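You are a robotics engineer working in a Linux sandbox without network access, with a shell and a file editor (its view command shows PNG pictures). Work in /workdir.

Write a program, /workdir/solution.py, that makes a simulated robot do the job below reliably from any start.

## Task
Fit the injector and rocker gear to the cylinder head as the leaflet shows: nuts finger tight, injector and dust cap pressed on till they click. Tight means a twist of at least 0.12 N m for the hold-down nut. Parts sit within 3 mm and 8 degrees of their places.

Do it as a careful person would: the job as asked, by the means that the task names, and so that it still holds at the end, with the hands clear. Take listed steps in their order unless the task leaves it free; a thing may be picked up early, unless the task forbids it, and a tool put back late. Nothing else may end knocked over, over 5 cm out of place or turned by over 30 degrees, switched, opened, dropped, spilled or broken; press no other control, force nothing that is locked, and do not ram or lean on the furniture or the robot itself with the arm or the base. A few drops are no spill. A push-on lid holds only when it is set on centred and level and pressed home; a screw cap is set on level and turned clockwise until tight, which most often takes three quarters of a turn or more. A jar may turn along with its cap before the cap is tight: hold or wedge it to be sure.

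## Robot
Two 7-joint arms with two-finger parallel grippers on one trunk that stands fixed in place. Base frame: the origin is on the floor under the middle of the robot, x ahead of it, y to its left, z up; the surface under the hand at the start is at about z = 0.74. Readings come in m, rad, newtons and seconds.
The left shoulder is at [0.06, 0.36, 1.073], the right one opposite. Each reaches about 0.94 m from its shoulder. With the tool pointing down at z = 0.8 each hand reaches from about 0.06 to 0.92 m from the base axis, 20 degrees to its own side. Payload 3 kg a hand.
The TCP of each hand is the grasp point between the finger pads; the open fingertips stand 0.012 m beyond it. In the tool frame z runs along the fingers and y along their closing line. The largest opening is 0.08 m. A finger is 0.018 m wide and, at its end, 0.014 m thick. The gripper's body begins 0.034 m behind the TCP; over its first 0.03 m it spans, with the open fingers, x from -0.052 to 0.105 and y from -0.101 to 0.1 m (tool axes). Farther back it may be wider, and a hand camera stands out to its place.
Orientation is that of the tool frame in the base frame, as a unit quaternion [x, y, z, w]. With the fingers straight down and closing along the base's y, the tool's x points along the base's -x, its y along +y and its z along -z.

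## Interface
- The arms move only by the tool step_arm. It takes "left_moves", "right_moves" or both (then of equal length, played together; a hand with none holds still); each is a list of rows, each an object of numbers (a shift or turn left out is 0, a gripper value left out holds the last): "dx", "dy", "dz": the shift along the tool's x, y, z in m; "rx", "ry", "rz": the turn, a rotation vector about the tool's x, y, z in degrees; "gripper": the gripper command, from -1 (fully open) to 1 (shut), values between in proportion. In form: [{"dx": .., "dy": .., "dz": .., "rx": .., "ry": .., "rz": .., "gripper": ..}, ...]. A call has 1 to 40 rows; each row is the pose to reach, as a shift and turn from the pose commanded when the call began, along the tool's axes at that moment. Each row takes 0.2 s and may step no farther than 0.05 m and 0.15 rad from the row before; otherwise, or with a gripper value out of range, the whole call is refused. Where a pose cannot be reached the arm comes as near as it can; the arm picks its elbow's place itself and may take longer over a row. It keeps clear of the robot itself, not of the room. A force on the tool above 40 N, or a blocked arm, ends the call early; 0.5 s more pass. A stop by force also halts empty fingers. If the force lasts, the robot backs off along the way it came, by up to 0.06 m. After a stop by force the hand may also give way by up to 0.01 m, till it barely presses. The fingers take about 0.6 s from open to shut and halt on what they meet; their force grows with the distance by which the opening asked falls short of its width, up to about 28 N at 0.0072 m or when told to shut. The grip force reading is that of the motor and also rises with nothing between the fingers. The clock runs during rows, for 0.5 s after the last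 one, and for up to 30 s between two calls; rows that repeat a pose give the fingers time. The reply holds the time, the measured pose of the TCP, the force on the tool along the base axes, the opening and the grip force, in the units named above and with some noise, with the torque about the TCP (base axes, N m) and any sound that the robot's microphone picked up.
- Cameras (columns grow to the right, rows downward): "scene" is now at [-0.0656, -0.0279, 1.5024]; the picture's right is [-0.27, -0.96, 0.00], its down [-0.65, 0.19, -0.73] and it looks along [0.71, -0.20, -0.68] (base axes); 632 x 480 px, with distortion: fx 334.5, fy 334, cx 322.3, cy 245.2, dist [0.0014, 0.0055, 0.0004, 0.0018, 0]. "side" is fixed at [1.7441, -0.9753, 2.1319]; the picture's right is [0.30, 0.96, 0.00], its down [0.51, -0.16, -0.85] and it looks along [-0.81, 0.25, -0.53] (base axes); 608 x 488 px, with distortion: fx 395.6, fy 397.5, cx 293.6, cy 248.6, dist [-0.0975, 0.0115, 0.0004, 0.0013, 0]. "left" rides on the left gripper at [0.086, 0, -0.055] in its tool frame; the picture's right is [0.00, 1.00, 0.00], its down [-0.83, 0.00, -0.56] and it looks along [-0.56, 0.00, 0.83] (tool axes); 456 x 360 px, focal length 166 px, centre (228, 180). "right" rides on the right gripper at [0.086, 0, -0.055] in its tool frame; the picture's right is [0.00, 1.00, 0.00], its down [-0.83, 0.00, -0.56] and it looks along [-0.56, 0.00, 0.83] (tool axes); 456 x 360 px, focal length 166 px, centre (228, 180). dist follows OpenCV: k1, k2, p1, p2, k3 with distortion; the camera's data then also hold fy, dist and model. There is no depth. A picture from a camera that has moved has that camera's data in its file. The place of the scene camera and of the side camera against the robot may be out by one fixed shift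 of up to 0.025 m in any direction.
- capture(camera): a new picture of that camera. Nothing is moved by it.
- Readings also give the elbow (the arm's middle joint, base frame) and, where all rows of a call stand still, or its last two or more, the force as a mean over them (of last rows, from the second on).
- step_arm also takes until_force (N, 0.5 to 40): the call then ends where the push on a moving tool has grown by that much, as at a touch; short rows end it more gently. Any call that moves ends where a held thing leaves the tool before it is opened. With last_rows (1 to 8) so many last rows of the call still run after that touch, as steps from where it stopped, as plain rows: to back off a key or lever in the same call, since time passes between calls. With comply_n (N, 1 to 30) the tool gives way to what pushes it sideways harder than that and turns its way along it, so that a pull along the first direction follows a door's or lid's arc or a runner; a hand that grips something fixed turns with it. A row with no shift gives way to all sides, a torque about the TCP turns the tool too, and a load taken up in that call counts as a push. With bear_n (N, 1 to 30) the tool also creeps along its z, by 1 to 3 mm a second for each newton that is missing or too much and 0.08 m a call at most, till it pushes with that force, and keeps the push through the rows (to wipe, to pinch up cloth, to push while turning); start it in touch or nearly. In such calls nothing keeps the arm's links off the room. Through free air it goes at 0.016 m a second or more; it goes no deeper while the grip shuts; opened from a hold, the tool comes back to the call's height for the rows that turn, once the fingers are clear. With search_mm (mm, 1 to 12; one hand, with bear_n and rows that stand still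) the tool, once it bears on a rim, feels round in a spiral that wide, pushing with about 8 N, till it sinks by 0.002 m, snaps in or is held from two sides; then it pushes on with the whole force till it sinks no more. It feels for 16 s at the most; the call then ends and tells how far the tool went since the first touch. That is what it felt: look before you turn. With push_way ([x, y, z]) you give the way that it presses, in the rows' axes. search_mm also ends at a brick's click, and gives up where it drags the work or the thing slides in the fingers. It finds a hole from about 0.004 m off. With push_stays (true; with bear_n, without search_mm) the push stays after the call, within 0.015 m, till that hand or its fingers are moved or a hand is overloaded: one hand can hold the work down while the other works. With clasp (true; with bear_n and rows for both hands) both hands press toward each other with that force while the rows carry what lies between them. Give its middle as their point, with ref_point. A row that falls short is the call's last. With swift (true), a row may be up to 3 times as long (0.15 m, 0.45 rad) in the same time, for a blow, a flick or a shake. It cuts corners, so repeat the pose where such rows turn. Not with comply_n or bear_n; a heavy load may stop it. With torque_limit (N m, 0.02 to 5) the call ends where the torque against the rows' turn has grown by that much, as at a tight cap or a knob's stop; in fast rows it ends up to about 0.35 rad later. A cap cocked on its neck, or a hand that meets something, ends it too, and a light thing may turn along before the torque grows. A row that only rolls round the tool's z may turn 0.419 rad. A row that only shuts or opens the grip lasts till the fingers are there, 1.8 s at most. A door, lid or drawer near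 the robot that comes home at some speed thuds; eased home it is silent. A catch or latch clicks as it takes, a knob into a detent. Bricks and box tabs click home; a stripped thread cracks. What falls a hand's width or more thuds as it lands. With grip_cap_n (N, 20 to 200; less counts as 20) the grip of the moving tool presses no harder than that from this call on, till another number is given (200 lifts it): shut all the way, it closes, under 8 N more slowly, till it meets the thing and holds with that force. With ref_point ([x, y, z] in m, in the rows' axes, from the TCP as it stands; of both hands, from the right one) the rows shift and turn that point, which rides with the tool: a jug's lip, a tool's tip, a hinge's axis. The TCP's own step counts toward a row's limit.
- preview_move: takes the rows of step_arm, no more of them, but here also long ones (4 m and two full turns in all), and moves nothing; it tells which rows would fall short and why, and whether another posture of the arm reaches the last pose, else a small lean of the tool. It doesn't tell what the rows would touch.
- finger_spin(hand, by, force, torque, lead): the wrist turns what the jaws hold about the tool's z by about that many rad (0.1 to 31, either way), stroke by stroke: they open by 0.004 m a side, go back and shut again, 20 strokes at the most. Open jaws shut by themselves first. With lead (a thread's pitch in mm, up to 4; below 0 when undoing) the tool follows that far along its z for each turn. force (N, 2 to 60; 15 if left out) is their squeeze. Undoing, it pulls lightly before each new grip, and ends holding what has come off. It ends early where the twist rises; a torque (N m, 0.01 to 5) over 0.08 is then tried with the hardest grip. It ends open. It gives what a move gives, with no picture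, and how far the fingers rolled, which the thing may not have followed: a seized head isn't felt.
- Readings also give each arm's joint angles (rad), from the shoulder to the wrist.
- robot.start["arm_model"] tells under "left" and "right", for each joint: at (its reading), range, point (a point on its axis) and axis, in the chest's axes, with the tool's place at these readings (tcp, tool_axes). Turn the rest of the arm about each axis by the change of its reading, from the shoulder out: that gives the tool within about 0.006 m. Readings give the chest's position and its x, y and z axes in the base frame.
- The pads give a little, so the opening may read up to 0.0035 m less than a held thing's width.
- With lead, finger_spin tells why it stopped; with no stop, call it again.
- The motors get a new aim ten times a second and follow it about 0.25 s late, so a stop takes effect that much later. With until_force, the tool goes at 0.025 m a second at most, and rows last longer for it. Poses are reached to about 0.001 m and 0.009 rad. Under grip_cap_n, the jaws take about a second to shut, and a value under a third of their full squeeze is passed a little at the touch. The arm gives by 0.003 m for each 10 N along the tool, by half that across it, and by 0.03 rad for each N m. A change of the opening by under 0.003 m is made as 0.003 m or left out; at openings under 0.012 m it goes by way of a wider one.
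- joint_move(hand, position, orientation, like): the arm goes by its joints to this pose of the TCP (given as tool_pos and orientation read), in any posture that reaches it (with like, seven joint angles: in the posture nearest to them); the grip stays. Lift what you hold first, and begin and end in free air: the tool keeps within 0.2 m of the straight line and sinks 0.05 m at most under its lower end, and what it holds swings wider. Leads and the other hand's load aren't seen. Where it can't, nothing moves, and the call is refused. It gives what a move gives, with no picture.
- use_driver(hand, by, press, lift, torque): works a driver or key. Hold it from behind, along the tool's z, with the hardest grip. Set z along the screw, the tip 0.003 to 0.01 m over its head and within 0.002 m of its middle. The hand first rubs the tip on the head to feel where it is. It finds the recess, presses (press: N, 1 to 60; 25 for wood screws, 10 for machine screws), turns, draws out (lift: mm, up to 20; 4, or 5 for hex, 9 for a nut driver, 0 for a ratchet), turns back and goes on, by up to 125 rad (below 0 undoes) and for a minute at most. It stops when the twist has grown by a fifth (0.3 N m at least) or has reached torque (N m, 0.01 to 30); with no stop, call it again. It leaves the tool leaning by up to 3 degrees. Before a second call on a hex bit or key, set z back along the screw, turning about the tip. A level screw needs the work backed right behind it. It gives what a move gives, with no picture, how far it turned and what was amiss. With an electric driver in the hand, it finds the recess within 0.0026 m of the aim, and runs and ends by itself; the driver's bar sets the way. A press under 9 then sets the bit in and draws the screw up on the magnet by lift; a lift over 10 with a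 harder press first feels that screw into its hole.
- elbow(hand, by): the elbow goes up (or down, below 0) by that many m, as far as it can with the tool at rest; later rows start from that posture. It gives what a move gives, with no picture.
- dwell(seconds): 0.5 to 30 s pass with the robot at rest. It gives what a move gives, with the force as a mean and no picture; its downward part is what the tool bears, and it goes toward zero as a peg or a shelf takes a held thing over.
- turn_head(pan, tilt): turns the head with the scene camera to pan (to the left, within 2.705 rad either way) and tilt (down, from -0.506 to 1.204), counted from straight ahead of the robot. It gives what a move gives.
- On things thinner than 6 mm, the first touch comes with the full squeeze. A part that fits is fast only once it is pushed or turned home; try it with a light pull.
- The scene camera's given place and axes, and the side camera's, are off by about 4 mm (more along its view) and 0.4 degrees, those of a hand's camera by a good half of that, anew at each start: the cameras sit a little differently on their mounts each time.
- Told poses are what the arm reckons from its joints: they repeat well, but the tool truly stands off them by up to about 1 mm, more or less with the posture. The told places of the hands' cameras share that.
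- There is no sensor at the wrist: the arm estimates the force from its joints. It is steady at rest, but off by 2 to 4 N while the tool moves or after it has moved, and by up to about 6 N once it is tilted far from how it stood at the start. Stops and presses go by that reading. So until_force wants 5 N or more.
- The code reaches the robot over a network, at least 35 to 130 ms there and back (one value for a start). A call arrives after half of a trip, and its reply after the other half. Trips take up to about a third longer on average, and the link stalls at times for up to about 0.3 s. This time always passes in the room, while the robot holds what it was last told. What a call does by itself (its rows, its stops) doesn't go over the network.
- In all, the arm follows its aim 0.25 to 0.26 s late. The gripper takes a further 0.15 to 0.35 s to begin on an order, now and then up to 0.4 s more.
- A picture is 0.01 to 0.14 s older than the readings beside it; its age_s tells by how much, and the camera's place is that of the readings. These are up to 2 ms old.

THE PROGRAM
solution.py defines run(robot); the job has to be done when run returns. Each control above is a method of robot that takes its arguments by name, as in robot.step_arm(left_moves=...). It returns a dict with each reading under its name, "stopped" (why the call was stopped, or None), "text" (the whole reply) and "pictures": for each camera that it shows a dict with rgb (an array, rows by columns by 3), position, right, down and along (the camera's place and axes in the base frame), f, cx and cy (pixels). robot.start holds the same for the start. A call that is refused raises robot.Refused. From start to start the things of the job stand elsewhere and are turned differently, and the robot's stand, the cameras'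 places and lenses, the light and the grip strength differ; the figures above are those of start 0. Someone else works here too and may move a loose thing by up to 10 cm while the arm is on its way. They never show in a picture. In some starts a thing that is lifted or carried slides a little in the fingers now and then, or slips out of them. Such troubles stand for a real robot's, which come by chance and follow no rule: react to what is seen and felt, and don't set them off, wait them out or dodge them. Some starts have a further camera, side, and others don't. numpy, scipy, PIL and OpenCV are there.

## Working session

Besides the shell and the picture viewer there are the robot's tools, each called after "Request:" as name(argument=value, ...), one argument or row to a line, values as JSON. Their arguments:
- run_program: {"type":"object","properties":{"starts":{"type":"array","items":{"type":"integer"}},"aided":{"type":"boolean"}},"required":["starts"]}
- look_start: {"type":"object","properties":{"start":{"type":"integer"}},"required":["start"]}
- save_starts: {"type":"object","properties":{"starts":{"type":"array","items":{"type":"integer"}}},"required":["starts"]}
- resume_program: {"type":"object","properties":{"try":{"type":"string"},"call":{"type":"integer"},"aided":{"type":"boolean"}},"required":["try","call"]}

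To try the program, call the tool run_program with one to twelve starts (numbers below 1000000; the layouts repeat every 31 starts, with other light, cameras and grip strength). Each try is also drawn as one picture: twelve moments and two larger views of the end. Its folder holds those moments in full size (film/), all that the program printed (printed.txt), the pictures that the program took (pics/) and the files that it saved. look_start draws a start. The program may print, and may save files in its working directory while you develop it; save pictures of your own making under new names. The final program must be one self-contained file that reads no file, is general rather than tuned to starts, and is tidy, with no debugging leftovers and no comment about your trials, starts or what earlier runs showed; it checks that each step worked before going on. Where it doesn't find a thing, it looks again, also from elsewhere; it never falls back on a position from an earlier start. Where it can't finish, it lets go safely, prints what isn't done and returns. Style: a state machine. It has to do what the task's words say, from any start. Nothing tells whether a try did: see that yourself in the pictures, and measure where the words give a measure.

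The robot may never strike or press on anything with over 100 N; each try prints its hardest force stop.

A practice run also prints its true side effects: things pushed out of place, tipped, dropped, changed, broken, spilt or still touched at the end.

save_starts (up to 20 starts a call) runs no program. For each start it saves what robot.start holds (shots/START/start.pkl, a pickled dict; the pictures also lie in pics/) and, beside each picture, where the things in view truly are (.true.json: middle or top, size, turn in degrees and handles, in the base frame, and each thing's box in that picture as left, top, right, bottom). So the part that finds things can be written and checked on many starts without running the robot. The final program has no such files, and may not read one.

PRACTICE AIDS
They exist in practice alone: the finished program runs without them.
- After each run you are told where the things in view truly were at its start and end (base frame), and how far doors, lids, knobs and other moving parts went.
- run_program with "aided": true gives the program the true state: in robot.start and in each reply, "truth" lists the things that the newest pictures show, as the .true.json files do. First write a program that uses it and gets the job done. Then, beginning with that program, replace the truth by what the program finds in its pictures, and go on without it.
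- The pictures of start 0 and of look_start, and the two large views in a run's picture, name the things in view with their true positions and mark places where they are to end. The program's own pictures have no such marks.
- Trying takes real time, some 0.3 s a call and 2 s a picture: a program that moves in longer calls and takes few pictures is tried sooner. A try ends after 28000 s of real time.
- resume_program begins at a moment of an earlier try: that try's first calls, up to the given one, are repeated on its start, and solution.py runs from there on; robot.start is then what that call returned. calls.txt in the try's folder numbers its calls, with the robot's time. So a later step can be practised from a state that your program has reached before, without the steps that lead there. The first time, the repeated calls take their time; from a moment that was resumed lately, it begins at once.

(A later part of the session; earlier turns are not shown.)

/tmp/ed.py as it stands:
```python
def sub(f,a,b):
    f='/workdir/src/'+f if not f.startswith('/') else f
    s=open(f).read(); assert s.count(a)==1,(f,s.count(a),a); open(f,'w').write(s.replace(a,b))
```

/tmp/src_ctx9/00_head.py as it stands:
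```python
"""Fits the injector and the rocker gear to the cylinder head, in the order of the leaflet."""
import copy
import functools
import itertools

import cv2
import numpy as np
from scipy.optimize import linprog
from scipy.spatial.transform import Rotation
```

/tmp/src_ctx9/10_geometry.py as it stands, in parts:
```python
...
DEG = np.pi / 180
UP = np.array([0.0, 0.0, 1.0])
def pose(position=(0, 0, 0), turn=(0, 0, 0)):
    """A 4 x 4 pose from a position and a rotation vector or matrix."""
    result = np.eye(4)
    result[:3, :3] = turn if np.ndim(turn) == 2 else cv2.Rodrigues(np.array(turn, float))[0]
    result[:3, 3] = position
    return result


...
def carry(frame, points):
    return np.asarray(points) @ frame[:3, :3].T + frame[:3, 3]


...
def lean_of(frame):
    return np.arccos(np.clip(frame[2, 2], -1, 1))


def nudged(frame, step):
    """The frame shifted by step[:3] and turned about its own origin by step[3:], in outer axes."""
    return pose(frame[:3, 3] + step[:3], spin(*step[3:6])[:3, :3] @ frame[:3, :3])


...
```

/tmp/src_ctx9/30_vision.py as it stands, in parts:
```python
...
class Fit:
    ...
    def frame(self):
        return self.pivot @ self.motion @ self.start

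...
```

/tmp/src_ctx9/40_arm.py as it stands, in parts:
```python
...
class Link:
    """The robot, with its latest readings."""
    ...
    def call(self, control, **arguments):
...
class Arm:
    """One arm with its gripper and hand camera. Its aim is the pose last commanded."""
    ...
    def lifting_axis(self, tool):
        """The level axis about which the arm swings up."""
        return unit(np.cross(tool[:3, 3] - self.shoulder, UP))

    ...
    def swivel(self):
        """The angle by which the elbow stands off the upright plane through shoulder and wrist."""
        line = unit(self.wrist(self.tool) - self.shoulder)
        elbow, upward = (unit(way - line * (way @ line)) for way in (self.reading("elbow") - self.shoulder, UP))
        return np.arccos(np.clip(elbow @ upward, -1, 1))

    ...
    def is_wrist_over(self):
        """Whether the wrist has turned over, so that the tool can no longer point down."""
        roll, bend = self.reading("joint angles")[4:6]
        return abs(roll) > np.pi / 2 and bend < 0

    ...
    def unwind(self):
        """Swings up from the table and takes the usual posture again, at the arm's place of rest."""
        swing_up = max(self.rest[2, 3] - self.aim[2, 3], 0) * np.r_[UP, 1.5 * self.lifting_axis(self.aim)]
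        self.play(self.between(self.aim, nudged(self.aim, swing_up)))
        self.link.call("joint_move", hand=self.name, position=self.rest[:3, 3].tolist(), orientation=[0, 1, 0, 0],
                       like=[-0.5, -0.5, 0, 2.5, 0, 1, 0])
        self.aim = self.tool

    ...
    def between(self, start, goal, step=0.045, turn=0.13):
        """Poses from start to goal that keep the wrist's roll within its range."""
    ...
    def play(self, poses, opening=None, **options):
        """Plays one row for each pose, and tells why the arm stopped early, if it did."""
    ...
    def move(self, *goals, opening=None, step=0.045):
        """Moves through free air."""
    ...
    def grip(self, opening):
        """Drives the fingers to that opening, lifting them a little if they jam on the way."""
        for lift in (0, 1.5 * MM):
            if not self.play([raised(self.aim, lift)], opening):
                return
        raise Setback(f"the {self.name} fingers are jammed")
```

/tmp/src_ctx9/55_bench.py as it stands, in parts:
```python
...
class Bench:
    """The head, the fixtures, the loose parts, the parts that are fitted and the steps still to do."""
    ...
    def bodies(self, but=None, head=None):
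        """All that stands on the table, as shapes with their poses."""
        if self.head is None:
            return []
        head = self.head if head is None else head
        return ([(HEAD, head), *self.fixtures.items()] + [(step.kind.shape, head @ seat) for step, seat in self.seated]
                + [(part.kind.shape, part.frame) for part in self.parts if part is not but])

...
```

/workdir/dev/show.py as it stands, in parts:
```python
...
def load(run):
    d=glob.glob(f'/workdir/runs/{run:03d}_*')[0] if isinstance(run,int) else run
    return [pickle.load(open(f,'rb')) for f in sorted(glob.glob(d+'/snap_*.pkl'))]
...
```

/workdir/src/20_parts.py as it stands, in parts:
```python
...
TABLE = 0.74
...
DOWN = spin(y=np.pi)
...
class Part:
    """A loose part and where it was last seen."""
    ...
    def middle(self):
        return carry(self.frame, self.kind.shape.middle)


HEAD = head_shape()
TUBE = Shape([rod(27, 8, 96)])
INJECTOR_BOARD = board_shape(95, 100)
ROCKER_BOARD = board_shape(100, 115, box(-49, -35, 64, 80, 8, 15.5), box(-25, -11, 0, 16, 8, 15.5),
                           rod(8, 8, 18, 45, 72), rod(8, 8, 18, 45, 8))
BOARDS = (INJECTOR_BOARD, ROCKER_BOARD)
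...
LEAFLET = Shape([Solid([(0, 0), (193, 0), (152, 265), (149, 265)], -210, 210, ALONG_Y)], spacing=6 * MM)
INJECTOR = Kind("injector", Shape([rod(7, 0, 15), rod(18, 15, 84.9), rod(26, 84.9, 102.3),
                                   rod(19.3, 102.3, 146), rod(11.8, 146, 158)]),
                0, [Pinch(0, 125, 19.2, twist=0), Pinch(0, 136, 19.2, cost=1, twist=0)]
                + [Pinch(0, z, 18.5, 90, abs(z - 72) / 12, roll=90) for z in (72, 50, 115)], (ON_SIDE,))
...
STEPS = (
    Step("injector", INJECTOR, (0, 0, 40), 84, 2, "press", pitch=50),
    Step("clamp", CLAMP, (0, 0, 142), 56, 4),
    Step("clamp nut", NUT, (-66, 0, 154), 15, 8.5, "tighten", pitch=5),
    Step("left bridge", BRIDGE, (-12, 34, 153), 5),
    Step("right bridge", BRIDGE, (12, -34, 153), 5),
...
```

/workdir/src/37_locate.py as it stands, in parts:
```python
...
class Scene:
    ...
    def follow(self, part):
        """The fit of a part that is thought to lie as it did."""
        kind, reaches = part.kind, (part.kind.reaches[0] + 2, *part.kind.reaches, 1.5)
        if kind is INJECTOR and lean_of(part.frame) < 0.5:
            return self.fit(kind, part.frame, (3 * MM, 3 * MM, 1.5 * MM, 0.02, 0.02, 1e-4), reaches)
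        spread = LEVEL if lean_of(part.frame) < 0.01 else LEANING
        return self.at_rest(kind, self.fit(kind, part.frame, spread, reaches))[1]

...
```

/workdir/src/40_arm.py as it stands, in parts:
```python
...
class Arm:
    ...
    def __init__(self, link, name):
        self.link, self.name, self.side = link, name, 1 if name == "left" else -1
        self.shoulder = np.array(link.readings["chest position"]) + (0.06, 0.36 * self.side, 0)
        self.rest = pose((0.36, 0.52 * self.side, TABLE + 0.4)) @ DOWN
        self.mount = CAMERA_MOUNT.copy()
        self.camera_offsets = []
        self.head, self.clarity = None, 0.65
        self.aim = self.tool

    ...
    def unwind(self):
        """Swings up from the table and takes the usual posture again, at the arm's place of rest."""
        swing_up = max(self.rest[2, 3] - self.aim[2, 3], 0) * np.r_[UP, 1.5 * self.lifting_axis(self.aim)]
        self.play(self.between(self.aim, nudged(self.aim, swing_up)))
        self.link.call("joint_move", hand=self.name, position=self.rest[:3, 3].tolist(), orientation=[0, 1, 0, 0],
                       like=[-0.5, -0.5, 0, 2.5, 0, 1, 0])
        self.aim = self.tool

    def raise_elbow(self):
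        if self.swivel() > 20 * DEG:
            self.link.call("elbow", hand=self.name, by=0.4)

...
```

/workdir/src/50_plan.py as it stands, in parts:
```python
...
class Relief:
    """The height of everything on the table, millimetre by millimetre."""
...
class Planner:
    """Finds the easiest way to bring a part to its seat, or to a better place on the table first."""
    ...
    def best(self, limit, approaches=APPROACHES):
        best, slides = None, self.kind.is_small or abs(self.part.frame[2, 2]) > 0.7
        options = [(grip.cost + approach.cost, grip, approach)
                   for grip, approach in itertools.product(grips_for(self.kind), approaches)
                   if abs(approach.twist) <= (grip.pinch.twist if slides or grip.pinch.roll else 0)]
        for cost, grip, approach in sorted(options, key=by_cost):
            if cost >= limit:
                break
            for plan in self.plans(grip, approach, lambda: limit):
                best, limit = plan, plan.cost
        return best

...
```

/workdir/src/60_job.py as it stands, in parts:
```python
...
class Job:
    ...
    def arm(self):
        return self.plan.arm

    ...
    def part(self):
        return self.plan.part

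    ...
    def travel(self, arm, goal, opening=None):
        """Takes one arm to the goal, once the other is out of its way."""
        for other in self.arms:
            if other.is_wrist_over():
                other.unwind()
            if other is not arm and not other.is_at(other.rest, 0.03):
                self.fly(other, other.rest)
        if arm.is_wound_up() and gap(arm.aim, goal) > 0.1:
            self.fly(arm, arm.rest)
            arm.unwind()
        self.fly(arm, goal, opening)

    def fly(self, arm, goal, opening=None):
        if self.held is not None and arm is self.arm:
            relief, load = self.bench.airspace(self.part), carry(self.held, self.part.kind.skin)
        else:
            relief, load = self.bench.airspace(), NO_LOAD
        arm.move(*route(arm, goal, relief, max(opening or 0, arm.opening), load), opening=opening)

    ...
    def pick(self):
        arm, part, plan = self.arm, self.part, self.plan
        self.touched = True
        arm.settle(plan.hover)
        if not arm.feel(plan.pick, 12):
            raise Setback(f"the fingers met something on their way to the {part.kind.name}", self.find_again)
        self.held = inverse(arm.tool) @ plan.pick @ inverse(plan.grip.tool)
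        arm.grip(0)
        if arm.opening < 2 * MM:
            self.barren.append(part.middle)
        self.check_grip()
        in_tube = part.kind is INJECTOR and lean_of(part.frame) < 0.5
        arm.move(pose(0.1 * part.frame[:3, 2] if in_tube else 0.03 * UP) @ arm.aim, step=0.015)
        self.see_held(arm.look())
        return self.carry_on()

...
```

Request:
resume_program(
  try="026_start205",
  call=498,
)

```text
start 205: the program ran to its end; ended at 1140 s after 10 calls; force stops 0; side effects: ch nut2 is still touched; picture: runs/028_start205/film.png
truly, at the start (base frame, m): injector clamp middle [0.582, 0.313, 0.746], turned -51.0 degrees; valve bridge middle [0.697, -0.477, 0.755], turned 88.0 degrees; long rocker arm middle [0.631, -0.272, 0.764], turned 69.0 degrees; valve bridge middle [0.447, -0.482, 0.747], turned -88.0 degrees; short rocker arm middle [0.588, -0.58, 0.755], turned 92.0 degrees; rocker pedestal middle [0.556, -0.393, 0.769], turned -141.0 degrees; new injector middle [0.68, 0.179, 0.831], turned -96.0 degrees; dust cap middle [0.484, -0.057, 0.748], turned 177.0 degrees; hold-down nut middle [0.526, 0.157, 0.751], turned -86.0 degrees; hold-down nut middle [0.769, 0.101, 0.747], turned -14.0 degrees; hold-down nut middle [0.529, -0.114, 0.747], turned 94.0 degrees; head kit board middle [0.645, -0.375, 0.749], turned -90.0 degrees; head kit board middle [0.625, 0.129, 0.788], turned -96.0 degrees
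truly, at the end (base frame, m): injector clamp middle [0.609, -0.11, 0.888], turned -90.0 degrees; valve bridge middle [0.629, -0.076, 0.9], turned 90.0 degrees; long rocker arm middle [0.689, -0.075, 0.915], turned -90.0 degrees; valve bridge middle [0.652, -0.144, 0.9], turned -90.0 degrees; short rocker arm middle [0.702, -0.145, 0.915], turned -90.0 degrees; rocker pedestal middle [0.716, -0.111, 0.883], turned -89.0 degrees; new injector middle [0.64, -0.11, 0.859], turned -120.0 degrees; dust cap middle [0.484, -0.057, 0.748], turned 177.0 degrees; hold-down nut middle [0.716, -0.076, 0.93], turned 128.0 degrees; hold-down nut middle [0.574, -0.11, 0.9], turned -51.0 degrees; hold-down nut middle [0.362, 0.519, 1.125], turned -90.0 degrees
start [0.36  0.52  1.141] [-2.833, 0.88, 2.539, 2.505, -0.457, 1.44, -0.038] 35
far [0.45 0.58 1.25] [-2.834, 0.454, 2.501, 1.967, -0.262, 1.545, -0.271] 22
far [0.5   0.601 1.25 ] [-2.806, 0.251, 2.416, 1.81, -0.162, 1.52, -0.36] 13
far [0.55  0.621 1.25 ] [-2.765, 0.016, 2.283, 1.621, -0.012, 1.527, -0.476] 1
far [0.499 0.601 1.3  ] [-2.536, 0.274, 2.215, 1.642, -0.222, 1.662, -0.319] 19
ok [0.5 0.6 1.3] [-0.01, -0.162, -0.435, 1.646, -0.068, 1.642, -0.45] 6
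rest [0.361 0.519 1.141] [-0.091, -0.738, -0.314, 2.525, -0.216, 1.333, -0.272] 16
```

```bash
cd /workdir; cat > /tmp/e1.py <<'E'
exec(open('/tmp/ed.py').read())
sub('40_arm.py','''        self.rest = pose((0.36, 0.52 * self.side, TABLE + 0.4)) @ DOWN
''','''        self.rest = pose((0.36, 0.52 * self.side, TABLE + 0.4)) @ DOWN
        self.aloft = pose((0.58, 0.55 * self.side, TABLE + 0.51)) @ DOWN  # the upper arm stands upright
''')
sub('40_arm.py','''        """Swings up from the table and takes the usual posture again, at the arm's place of rest."""
        swing_up = max(self.rest[2, 3] - self.aim[2, 3], 0) * np.r_[UP, 1.5 * self.lifting_axis(self.aim)]
        self.play(self.between(self.aim, nudged(self.aim, swing_up)))
        self.link.call("joint_move", hand=self.name, position=self.rest[:3, 3].tolist(), orientation=[0, 1, 0, 0],
                       like=[-0.5, -0.5, 0, 2.5, 0, 1, 0])
        self.aim = self.tool

    def raise_elbow(self):
        if self.swivel() > 20 * DEG:
''','''        """Swings up from the table and takes the usual posture again, if the joints find a way there."""
        swing_up = max(self.rest[2, 3] - self.aim[2, 3], 0) * np.r_[UP, 1.5 * self.lifting_axis(self.aim)]
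        self.play(self.between(self.aim, nudged(self.aim, swing_up)))
        for place in (self.aloft, self.rest)[::-1 if self.is_wrist_over() else 1]:
            with contextlib.suppress(Setback):
                self.link.call("joint_move", hand=self.name, position=place[:3, 3].tolist(), orientation=[0, 1, 0, 0],
                               like=[0, -0.3, 0, 2, 0, 1.3, 0])
                break
        self.aim = self.tool

    def raise_elbow(self, beyond=20 * DEG):
        if self.swivel() > beyond:
''')
sub('00_head.py','import copy\n','import contextlib\nimport copy\n')
sub('60_job.py','''            self.fly(arm, arm.rest)
            arm.unwind()
''','''            self.fly(arm, arm.aloft)
            arm.raise_elbow(0)
            arm.unwind()
''')
sub('20_parts.py','''        return carry(self.frame, self.kind.shape.middle)


HEAD =''','''        return carry(self.frame, self.kind.shape.middle)

    @property
    def in_tube(self):
        return self.kind is INJECTOR and lean_of(self.frame) < 0.5


HEAD =''')
sub('50_plan.py','''                   if abs(approach.twist) <= (grip.pinch.twist if slides or grip.pinch.roll else 0)]
''','''                   if abs(approach.twist) <= (grip.pinch.twist if slides or grip.pinch.roll else 0)
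                   and not (self.part.in_tube and (approach.roll or approach.aside))]
''')
sub('37_locate.py','if kind is INJECTOR and lean_of(part.frame) < 0.5:','if part.in_tube:')
sub('60_job.py','''        in_tube = part.kind is INJECTOR and lean_of(part.frame) < 0.5
        arm.move(pose(0.1 * part.frame[:3, 2] if in_tube else 0.03 * UP) @ arm.aim, step=0.015)
''','''        arm.move(pose(0.1 * part.frame[:3, 2] if part.in_tube else 0.03 * UP) @ arm.aim, step=0.015)
''')
E
python3 /tmp/e1.py; awk 'length>120' src/*.py; cat > /tmp/t9.py <<'E'
exec(open('/workdir/dev/data.py').read())
L=pickle.load(open('/workdir/dev/layouts.pkl','rb')); K={s.kind.name:s.kind for s in STEPS}; SH=dict(LEAFLET=LEAFLET,TUBE=TUBE,A=INJECTOR_BOARD,B=ROCKER_BOARD)
class R: pass
for s in range(31):
    r=R(); r.start=pickle.load(open(f'/workdir/shots/{s}/start.pkl','rb')); link=Link(r); arms=[Arm(link,n) for n in('left','right')]
    head,fx,P=L[s]; b=Bench(); b.head=head; b.fixtures={SH[n]:f for n,f in fx}; b.parts=[Part(K[n],f) for n,f in P]
    for a in arms:a.head=head
    inj=[p for p in b.parts if p.kind is INJECTOR][0]
    plans=[Planner([a],inj,STEPS[0],Relief(b.bodies(inj))).best(66) for a in arms]
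    print(s,[(p.arm.name[0],round(p.cost),round(p.grip.pitch/DEG)) for p in plans if p],end='; ')
E
python3 /tmp/t9.py; echo; grep -h "see_held" runs/02[4-6]*/log.txt | awk '{for(i=1;i<=NF;i++) if($i=="sup"){k=$2; if($3!~/^v/)k=k"_"$3; print k,$(i+1)}}' | sort | awk '{a[$1]=a[$1]" "$2} END{for(k in a){n=split(a[k],v," "); print k,n,v[1],v[2],v[3],v[int(n*0.05)+1],v[int(n*0.25)],v[int(n/2)]}}'
```

```text
0 [('l', 7, -12), ('r', 1, 0)]; 1 [('l', 1, 0), ('r', 21, -45)]; 2 [('l', 1, 0), ('r', 21, -45)]; 3 [('l', 0, 0), ('r', 22, -45)]; 4 [('l', 7, -12), ('r', 11, -24)]; 5 [('l', 0, 0), ('r', 22, -45)]; 6 [('l', 1, 0), ('r', 9, -12)]; 7 [('l', 1, 0), ('r', 8, -12)]; 8 [('l', 0, 0)]; 9 [('l', 1, 0), ('r', 9, -12)]; 10 [('l', 0, 0), ('r', 22, -45)]; 11 [('l', 0, 0)]; 12 [('l', 7, -12), ('r', 1, 0)]; 13 [('l', 7, -12), ('r', 1, 0)]; 14 [('l', 16, -35), ('r', 0, 0)]; 15 [('l', 1, 0)]; 16 [('l', 0, 0)]; 17 [('r', 0, 0)]; 18 [('l', 8, -12), ('r', 12, -24)]; 19 [('l', 1, 0), ('r', 7, -12)]; 20 [('l', 7, -12), ('r', 11, -24)]; 21 [('l', 7, -12), ('r', 8, -12)]; 22 [('l', 0, 0), ('r', 17, -35)]; 23 [('l', 2, 0), ('r', 6, -4)]; 24 [('l', 2, 0), ('r', 1, 0)]; 25 [('l', 1, 0), ('r', 17, -35)]; 26 [('l', 0, 0), ('r', 9, -12)]; 27 [('l', 0, 0)]; 28 [('l', 1, 0), ('r', 18, -35)]; 29 [('l', 1, 0), ('r', 11, -24)]; 30 [('l', 1, 0), ('r', 9, -12)]; 
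nut 292 0.34 0.36 0.37 0.46 0.56 0.63
dust_cap 82 0.33 0.43 0.43 0.49 0.55 0.60
long_rocker 88 0.23 0.34 0.34 0.36 0.48 0.54
pedestal 103 0.21 0.23 0.28 0.32 0.40 0.44
bridge 220 0.35 0.39 0.40 0.43 0.50 0.54
short_rocker 103 0.33 0.35 0.37 0.40 0.48 0.52
injector 194 0.18 0.22 0.22 0.25 0.48 0.53
clamp 94 0.41 0.42 0.43 0.44 0.55 0.58
```

```bash
cd /workdir && cat build.sh && wc -l src/*.py && ls runs | tail -5 && cat dev/chaos.py && cat dev/wrap.py
```

```text
#!/bin/bash
# usage: build.sh [dev files...]  -> solution.py
cd /workdir; cat src/*.py "$@" > solution.py; python3 -c "import ast;ast.parse(open('solution.py').read())" && wc -l solution.py
    11 src/00_head.py
   263 src/10_geometry.py
   180 src/20_parts.py
   213 src/30_vision.py
   108 src/35_atlas.py
   166 src/37_locate.py
   240 src/40_arm.py
   281 src/50_plan.py
    94 src/55_bench.py
    88 src/57_rake.py
   473 src/60_job.py
  2117 total
026_start214
026_start215
026_start216
027_start205
028_start205

# ======================= dev only: drops parts on purpose, to exercise the recovery
import random
ODDS = {'injector': 0.45, 'clamp': 0.5, 'nut': 0.35, 'bridge': 0.45, 'pedestal': 0.8, 'long rocker': 0.6, 'short rocker': 0.6, 'dust cap': 0.6}
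DECIDED = set(); RNG = [None]
_play = Arm.play
def play(self, poses, opening=None, **options):
    job = JOB[0]
    if job and job.held is not None and self is job.arm and STATE[0] in ('align', 'set_down') and not options and len(poses) > 3 and job.step.name not in DECIDED:
        DECIDED.add(job.step.name)
        if RNG[0] is None: RNG[0] = random.Random(str(job.link.robot.start['left_tool_pos']) + str(job.link.robot.start['pictures']['left']['rgb'].sum()))
        if RNG[0].random() < ODDS[job.step.kind.name]:
            k = RNG[0].randint(1, min(6, len(poses) - 2))
            _play(self, poses[:k], opening)
            _play(self, poses[k:k + 2], min(job.plan.grip.width + 16 * MM, WIDEST))
            log('  CHAOS dropped', job.step.name, 'at', (self.tool[:3, 3] - job.bench.head[:3, 3]) * 1000)
            raise Setback('dropped on purpose')
    return _play(self, poses, opening, **options)
Arm.play = play


# ======================= dev wrapper (not part of the final program)
import resource, pickle, time, sys, os, traceback
np.set_printoptions(precision=1, suppress=True, linewidth=200)
LOG = open('log.txt', 'w'); ALL = open('all.txt', 'w'); NCALL = [0]; NPIC = [0]; JOB = [None]; TRUTH = []; STATE = ['']; FITS = []; LASTFITS = []
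def log(*a):
    print(*a, file=LOG, flush=True); print(*a, file=ALL, flush=True)
def p6(f): return f"{np.round(f[:3,3]*1000,1)}{np.round(turn_of(f)/DEG,1)}"
_call = Link.call
def call(self, control, **kw):
    try: r = _call(self, control, **kw)
    except Setback as e:
        log('  REFUSED', control, e); raise
    NCALL[0] += 1
    if control == 'capture':
        d = dict(self.readings); d['cam'] = kw['camera']; d['tag'] = STATE[0]; d.pop('arm_model', None)
        d['pictures'] = {kw['camera']: r['pictures'][kw['camera']]}
        d['step'] = JOB[0].step.name if JOB[0].bench.steps else ''
        pickle.dump(d, open(f'snap_{NPIC[0]:03d}.pkl', 'wb')); NPIC[0] += 1
        TRUTH[:] = r.get('truth', [])
        return r
    lines = [l for l in r['text'].split('\n') if not l.startswith(('time', 'left', 'right', 'chest', 'head pan', 'truth', 'stops so far'))]
    if control == 'dwell':
        if lines: log('  dwell', lines)
        return r
    if control == 'elbow':
        print(f"    #{NCALL[0]} elbow {kw['hand']} sw={JOB[0].arms[kw['hand']=='right'].swivel()/DEG:.0f}", file=ALL); return r
    h = kw.get('hand') or ('left' if 'left_moves' in kw else 'right')
    opt = {k: v for k, v in kw.items() if not k.endswith('_moves') and k not in ('hand', 'push_way', 'lead', 'force')}
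    rows = kw.get(h + '_moves', []); last = rows[-1] if rows else {}
    txt = ' | '.join(lines).replace("the force on the tool changed by as much as was asked; the commanded pose now lies on the row's line, as far along as the tool got", 'touch')
    if opt or r['stopped'] or lines or len(rows) == 1 and 'gripper' in rows[0]:
        extra = f'h={JOB[0].height()*1000:.1f}' if JOB[0].held is not None and STATE[0] in ('insert', 'press', 'tighten', 'release') else ''
        log(f"  #{NCALL[0]} t={r['time']:.0f} {control[:6]} {h[0]} n={len(rows)} {opt or ''} pos={np.array(r[h+'_tool_pos'])*1000} F={r[h+'_wrist_force']} w={r[h+'_width']*1000:.1f} g={r[h+'_grasp_force']} {extra} {txt[:400]}")
    else:
        print(f"    #{NCALL[0]} t={r['time']:.1f} {h[0]} n={len(rows)} last={[round(last.get(k,0)*(1000 if k[0]=='d' else 1),1) for k in ('dx','dy','dz','rx','ry','rz','gripper')]} pos={np.array(r[h+'_tool_pos'])*1000} F={r[h+'_wrist_force']} w={r[h+'_width']*1000:.1f} q={r[h+'_joint angles']}", file=ALL, flush=True)
    return r
Link.call = call
_look = Arm.look
def look(self):
    v = _look(self); v.number = NPIC[0] - 1; return v
Arm.look = look
TNAME = {'injector': 'new injector', 'clamp': 'injector clamp', 'nut': 'hold-down nut', 'bridge': 'valve bridge', 'pedestal': 'rocker pedestal', 'long rocker': 'long rocker arm', 'short rocker': 'short rocker arm', 'dust cap': 'dust cap'}
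def vs_truth(kind, frame):
    c = carry(frame, kind.shape.middle); T = [t for t in TRUTH if t['name'] == TNAME[kind.name]]
    if not T: return ''
    t = min(T, key=lambda t: np.linalg.norm(c - t['centre']))
    return f"err {(c - t['centre'])*1000} true tilt {t['tilt']} yaw {t['yaw']}"
def report(tag, kind, fit):
    nums = [getattr(v, 'number', -1) for v in fit.views]
    log(f"  {tag} {kind.name if kind else 'head'} v{nums[:4]} sup {fit.support:.2f} moved {p6(fit.motion)} at {fit.frame[:3,3]*1000} lean {lean_of(fit.frame)/DEG:.0f} {vs_truth(kind, fit.frame) if kind else ''}")
    FITS.append((kind.name if kind else 'head', nums, fit.frame, [(v.tool.copy(), v.mount.copy()) for v in fit.views]))
_fit = Fit.__init__
def fit_init(self, shape, frame, views, *a, **k):
    _fit(self, shape, frame, views, *a, **k)
    caller = sys._getframe(1).f_code.co_name
    if caller in ('see_held', 'check'): LASTFITS.append(self)
    if caller in ('see_head',): report(caller, next((s.kind for s in STEPS if s.kind.shape is shape), None), self)
Fit.__init__ = fit_init
_rec, _fol = Scene.recognise, Scene.follow
def rec(self, kinds, *a):
    kind, fit = _rec(self, kinds, *a)
    if kind: report('recognise', kind, fit)
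    else: log('  recognise nothing at', self.point * 1000)
    return kind, fit
def fol(self, part):
    fit = _fol(self, part); report(f'follow d={gap(fit.frame, part.frame)*1000:.1f}', part.kind, fit); return fit
Scene.recognise, Scene.follow = rec, fol
_sh = Job.see_held
def sh(self, view):
    old = self.held; n = len(LASTFITS); LASTFITS.clear(); _sh(self, view); d = inverse(old) @ self.held
    if not LASTFITS: log('  see_held skipped'); return
    self.seen = min(LASTFITS, key=lambda f: np.abs(inverse(view.tool) @ f.frame - self.held).sum())
    log(f"  see_held {self.part.kind.name} v[{view.number}] sup {self.seen.support:.2f} {'SLID' if self.seen.spread[2] > 0.001 else ''} change {p6(d)} {vs_truth(self.part.kind, self.seen.frame)}")
    FITS.append((self.part.kind.name, [view.number], self.seen.frame, [(view.tool.copy(), view.mount.copy())]))
Job.see_held = sh
def traced(name, f):
    def g(self, *a):
        STATE[0] = name; JOB[0] = self; pl = self.plan
        log(f"== {name} [{self.step.name if self.bench.steps else ''}] #{NCALL[0]} t={self.link.readings['time']:.0f} cpu={time.process_time():.0f} mb={resource.getrusage(0).ru_maxrss//1024} pic {NPIC[0]}" + (f" plan {pl.arm.name} cost {pl.cost:.1f} pitch {pl.grip.pitch/DEG:.0f} x {pl.grip.contact[0,3]*1000:.0f} depth {pl.grip.depth*1000} open {pl.opening*1000:.0f} seat {pl.to_seat} lean {lean_of(pl.pick@DOWN)/DEG:.0f}" if name == 'inspect' else '') + (f" held {p6(self.held)}" if name in ('insert',) else ''))
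        try:
            if name == 'check': LASTFITS.clear()
            r = f(self, *a)
            if name == 'calibrate': log('  clarity', [round(a.clarity, 2) for a in self.arms])
            if name == 'check':
                fs = [x for x in LASTFITS if x.shape is not HEAD]
                if fs: report('check', self.part.kind, max(fs, key=lambda x: x.support * (1.2 if x is fs[0] else 1)))
            return r
        except Exception as e:
            log('  EXC', repr(e) if isinstance(e, Setback) else traceback.format_exc()); raise
        finally:
            pickle.dump(FITS, open('fits.pkl', 'wb'))
            pickle.dump(dict(head=[a.head for a in self.arms], mount=[a.mount for a in self.arms], off=[a.camera_offsets for a in self.arms],
                fixtures=[(k, self.bench.fixtures[s]) for k, s in dict(LEAFLET=LEAFLET, TUBE=TUBE, A=INJECTOR_BOARD, B=ROCKER_BOARD).items() if s in self.bench.fixtures],
                parts=[(p.kind.name, p.frame) for p in self.bench.parts], seated=[(s.name, f) for s, f in self.bench.seated]), open(f'state_{NCALL[0]:04d}.pkl', 'wb'))
    return g
for n in 'survey calibrate find_parts choose inspect pick set_down align insert press tighten release check recover finish give_up push_out find_again'.split():
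    if hasattr(Job, n): setattr(Job, n, traced(n, getattr(Job, n)))
```

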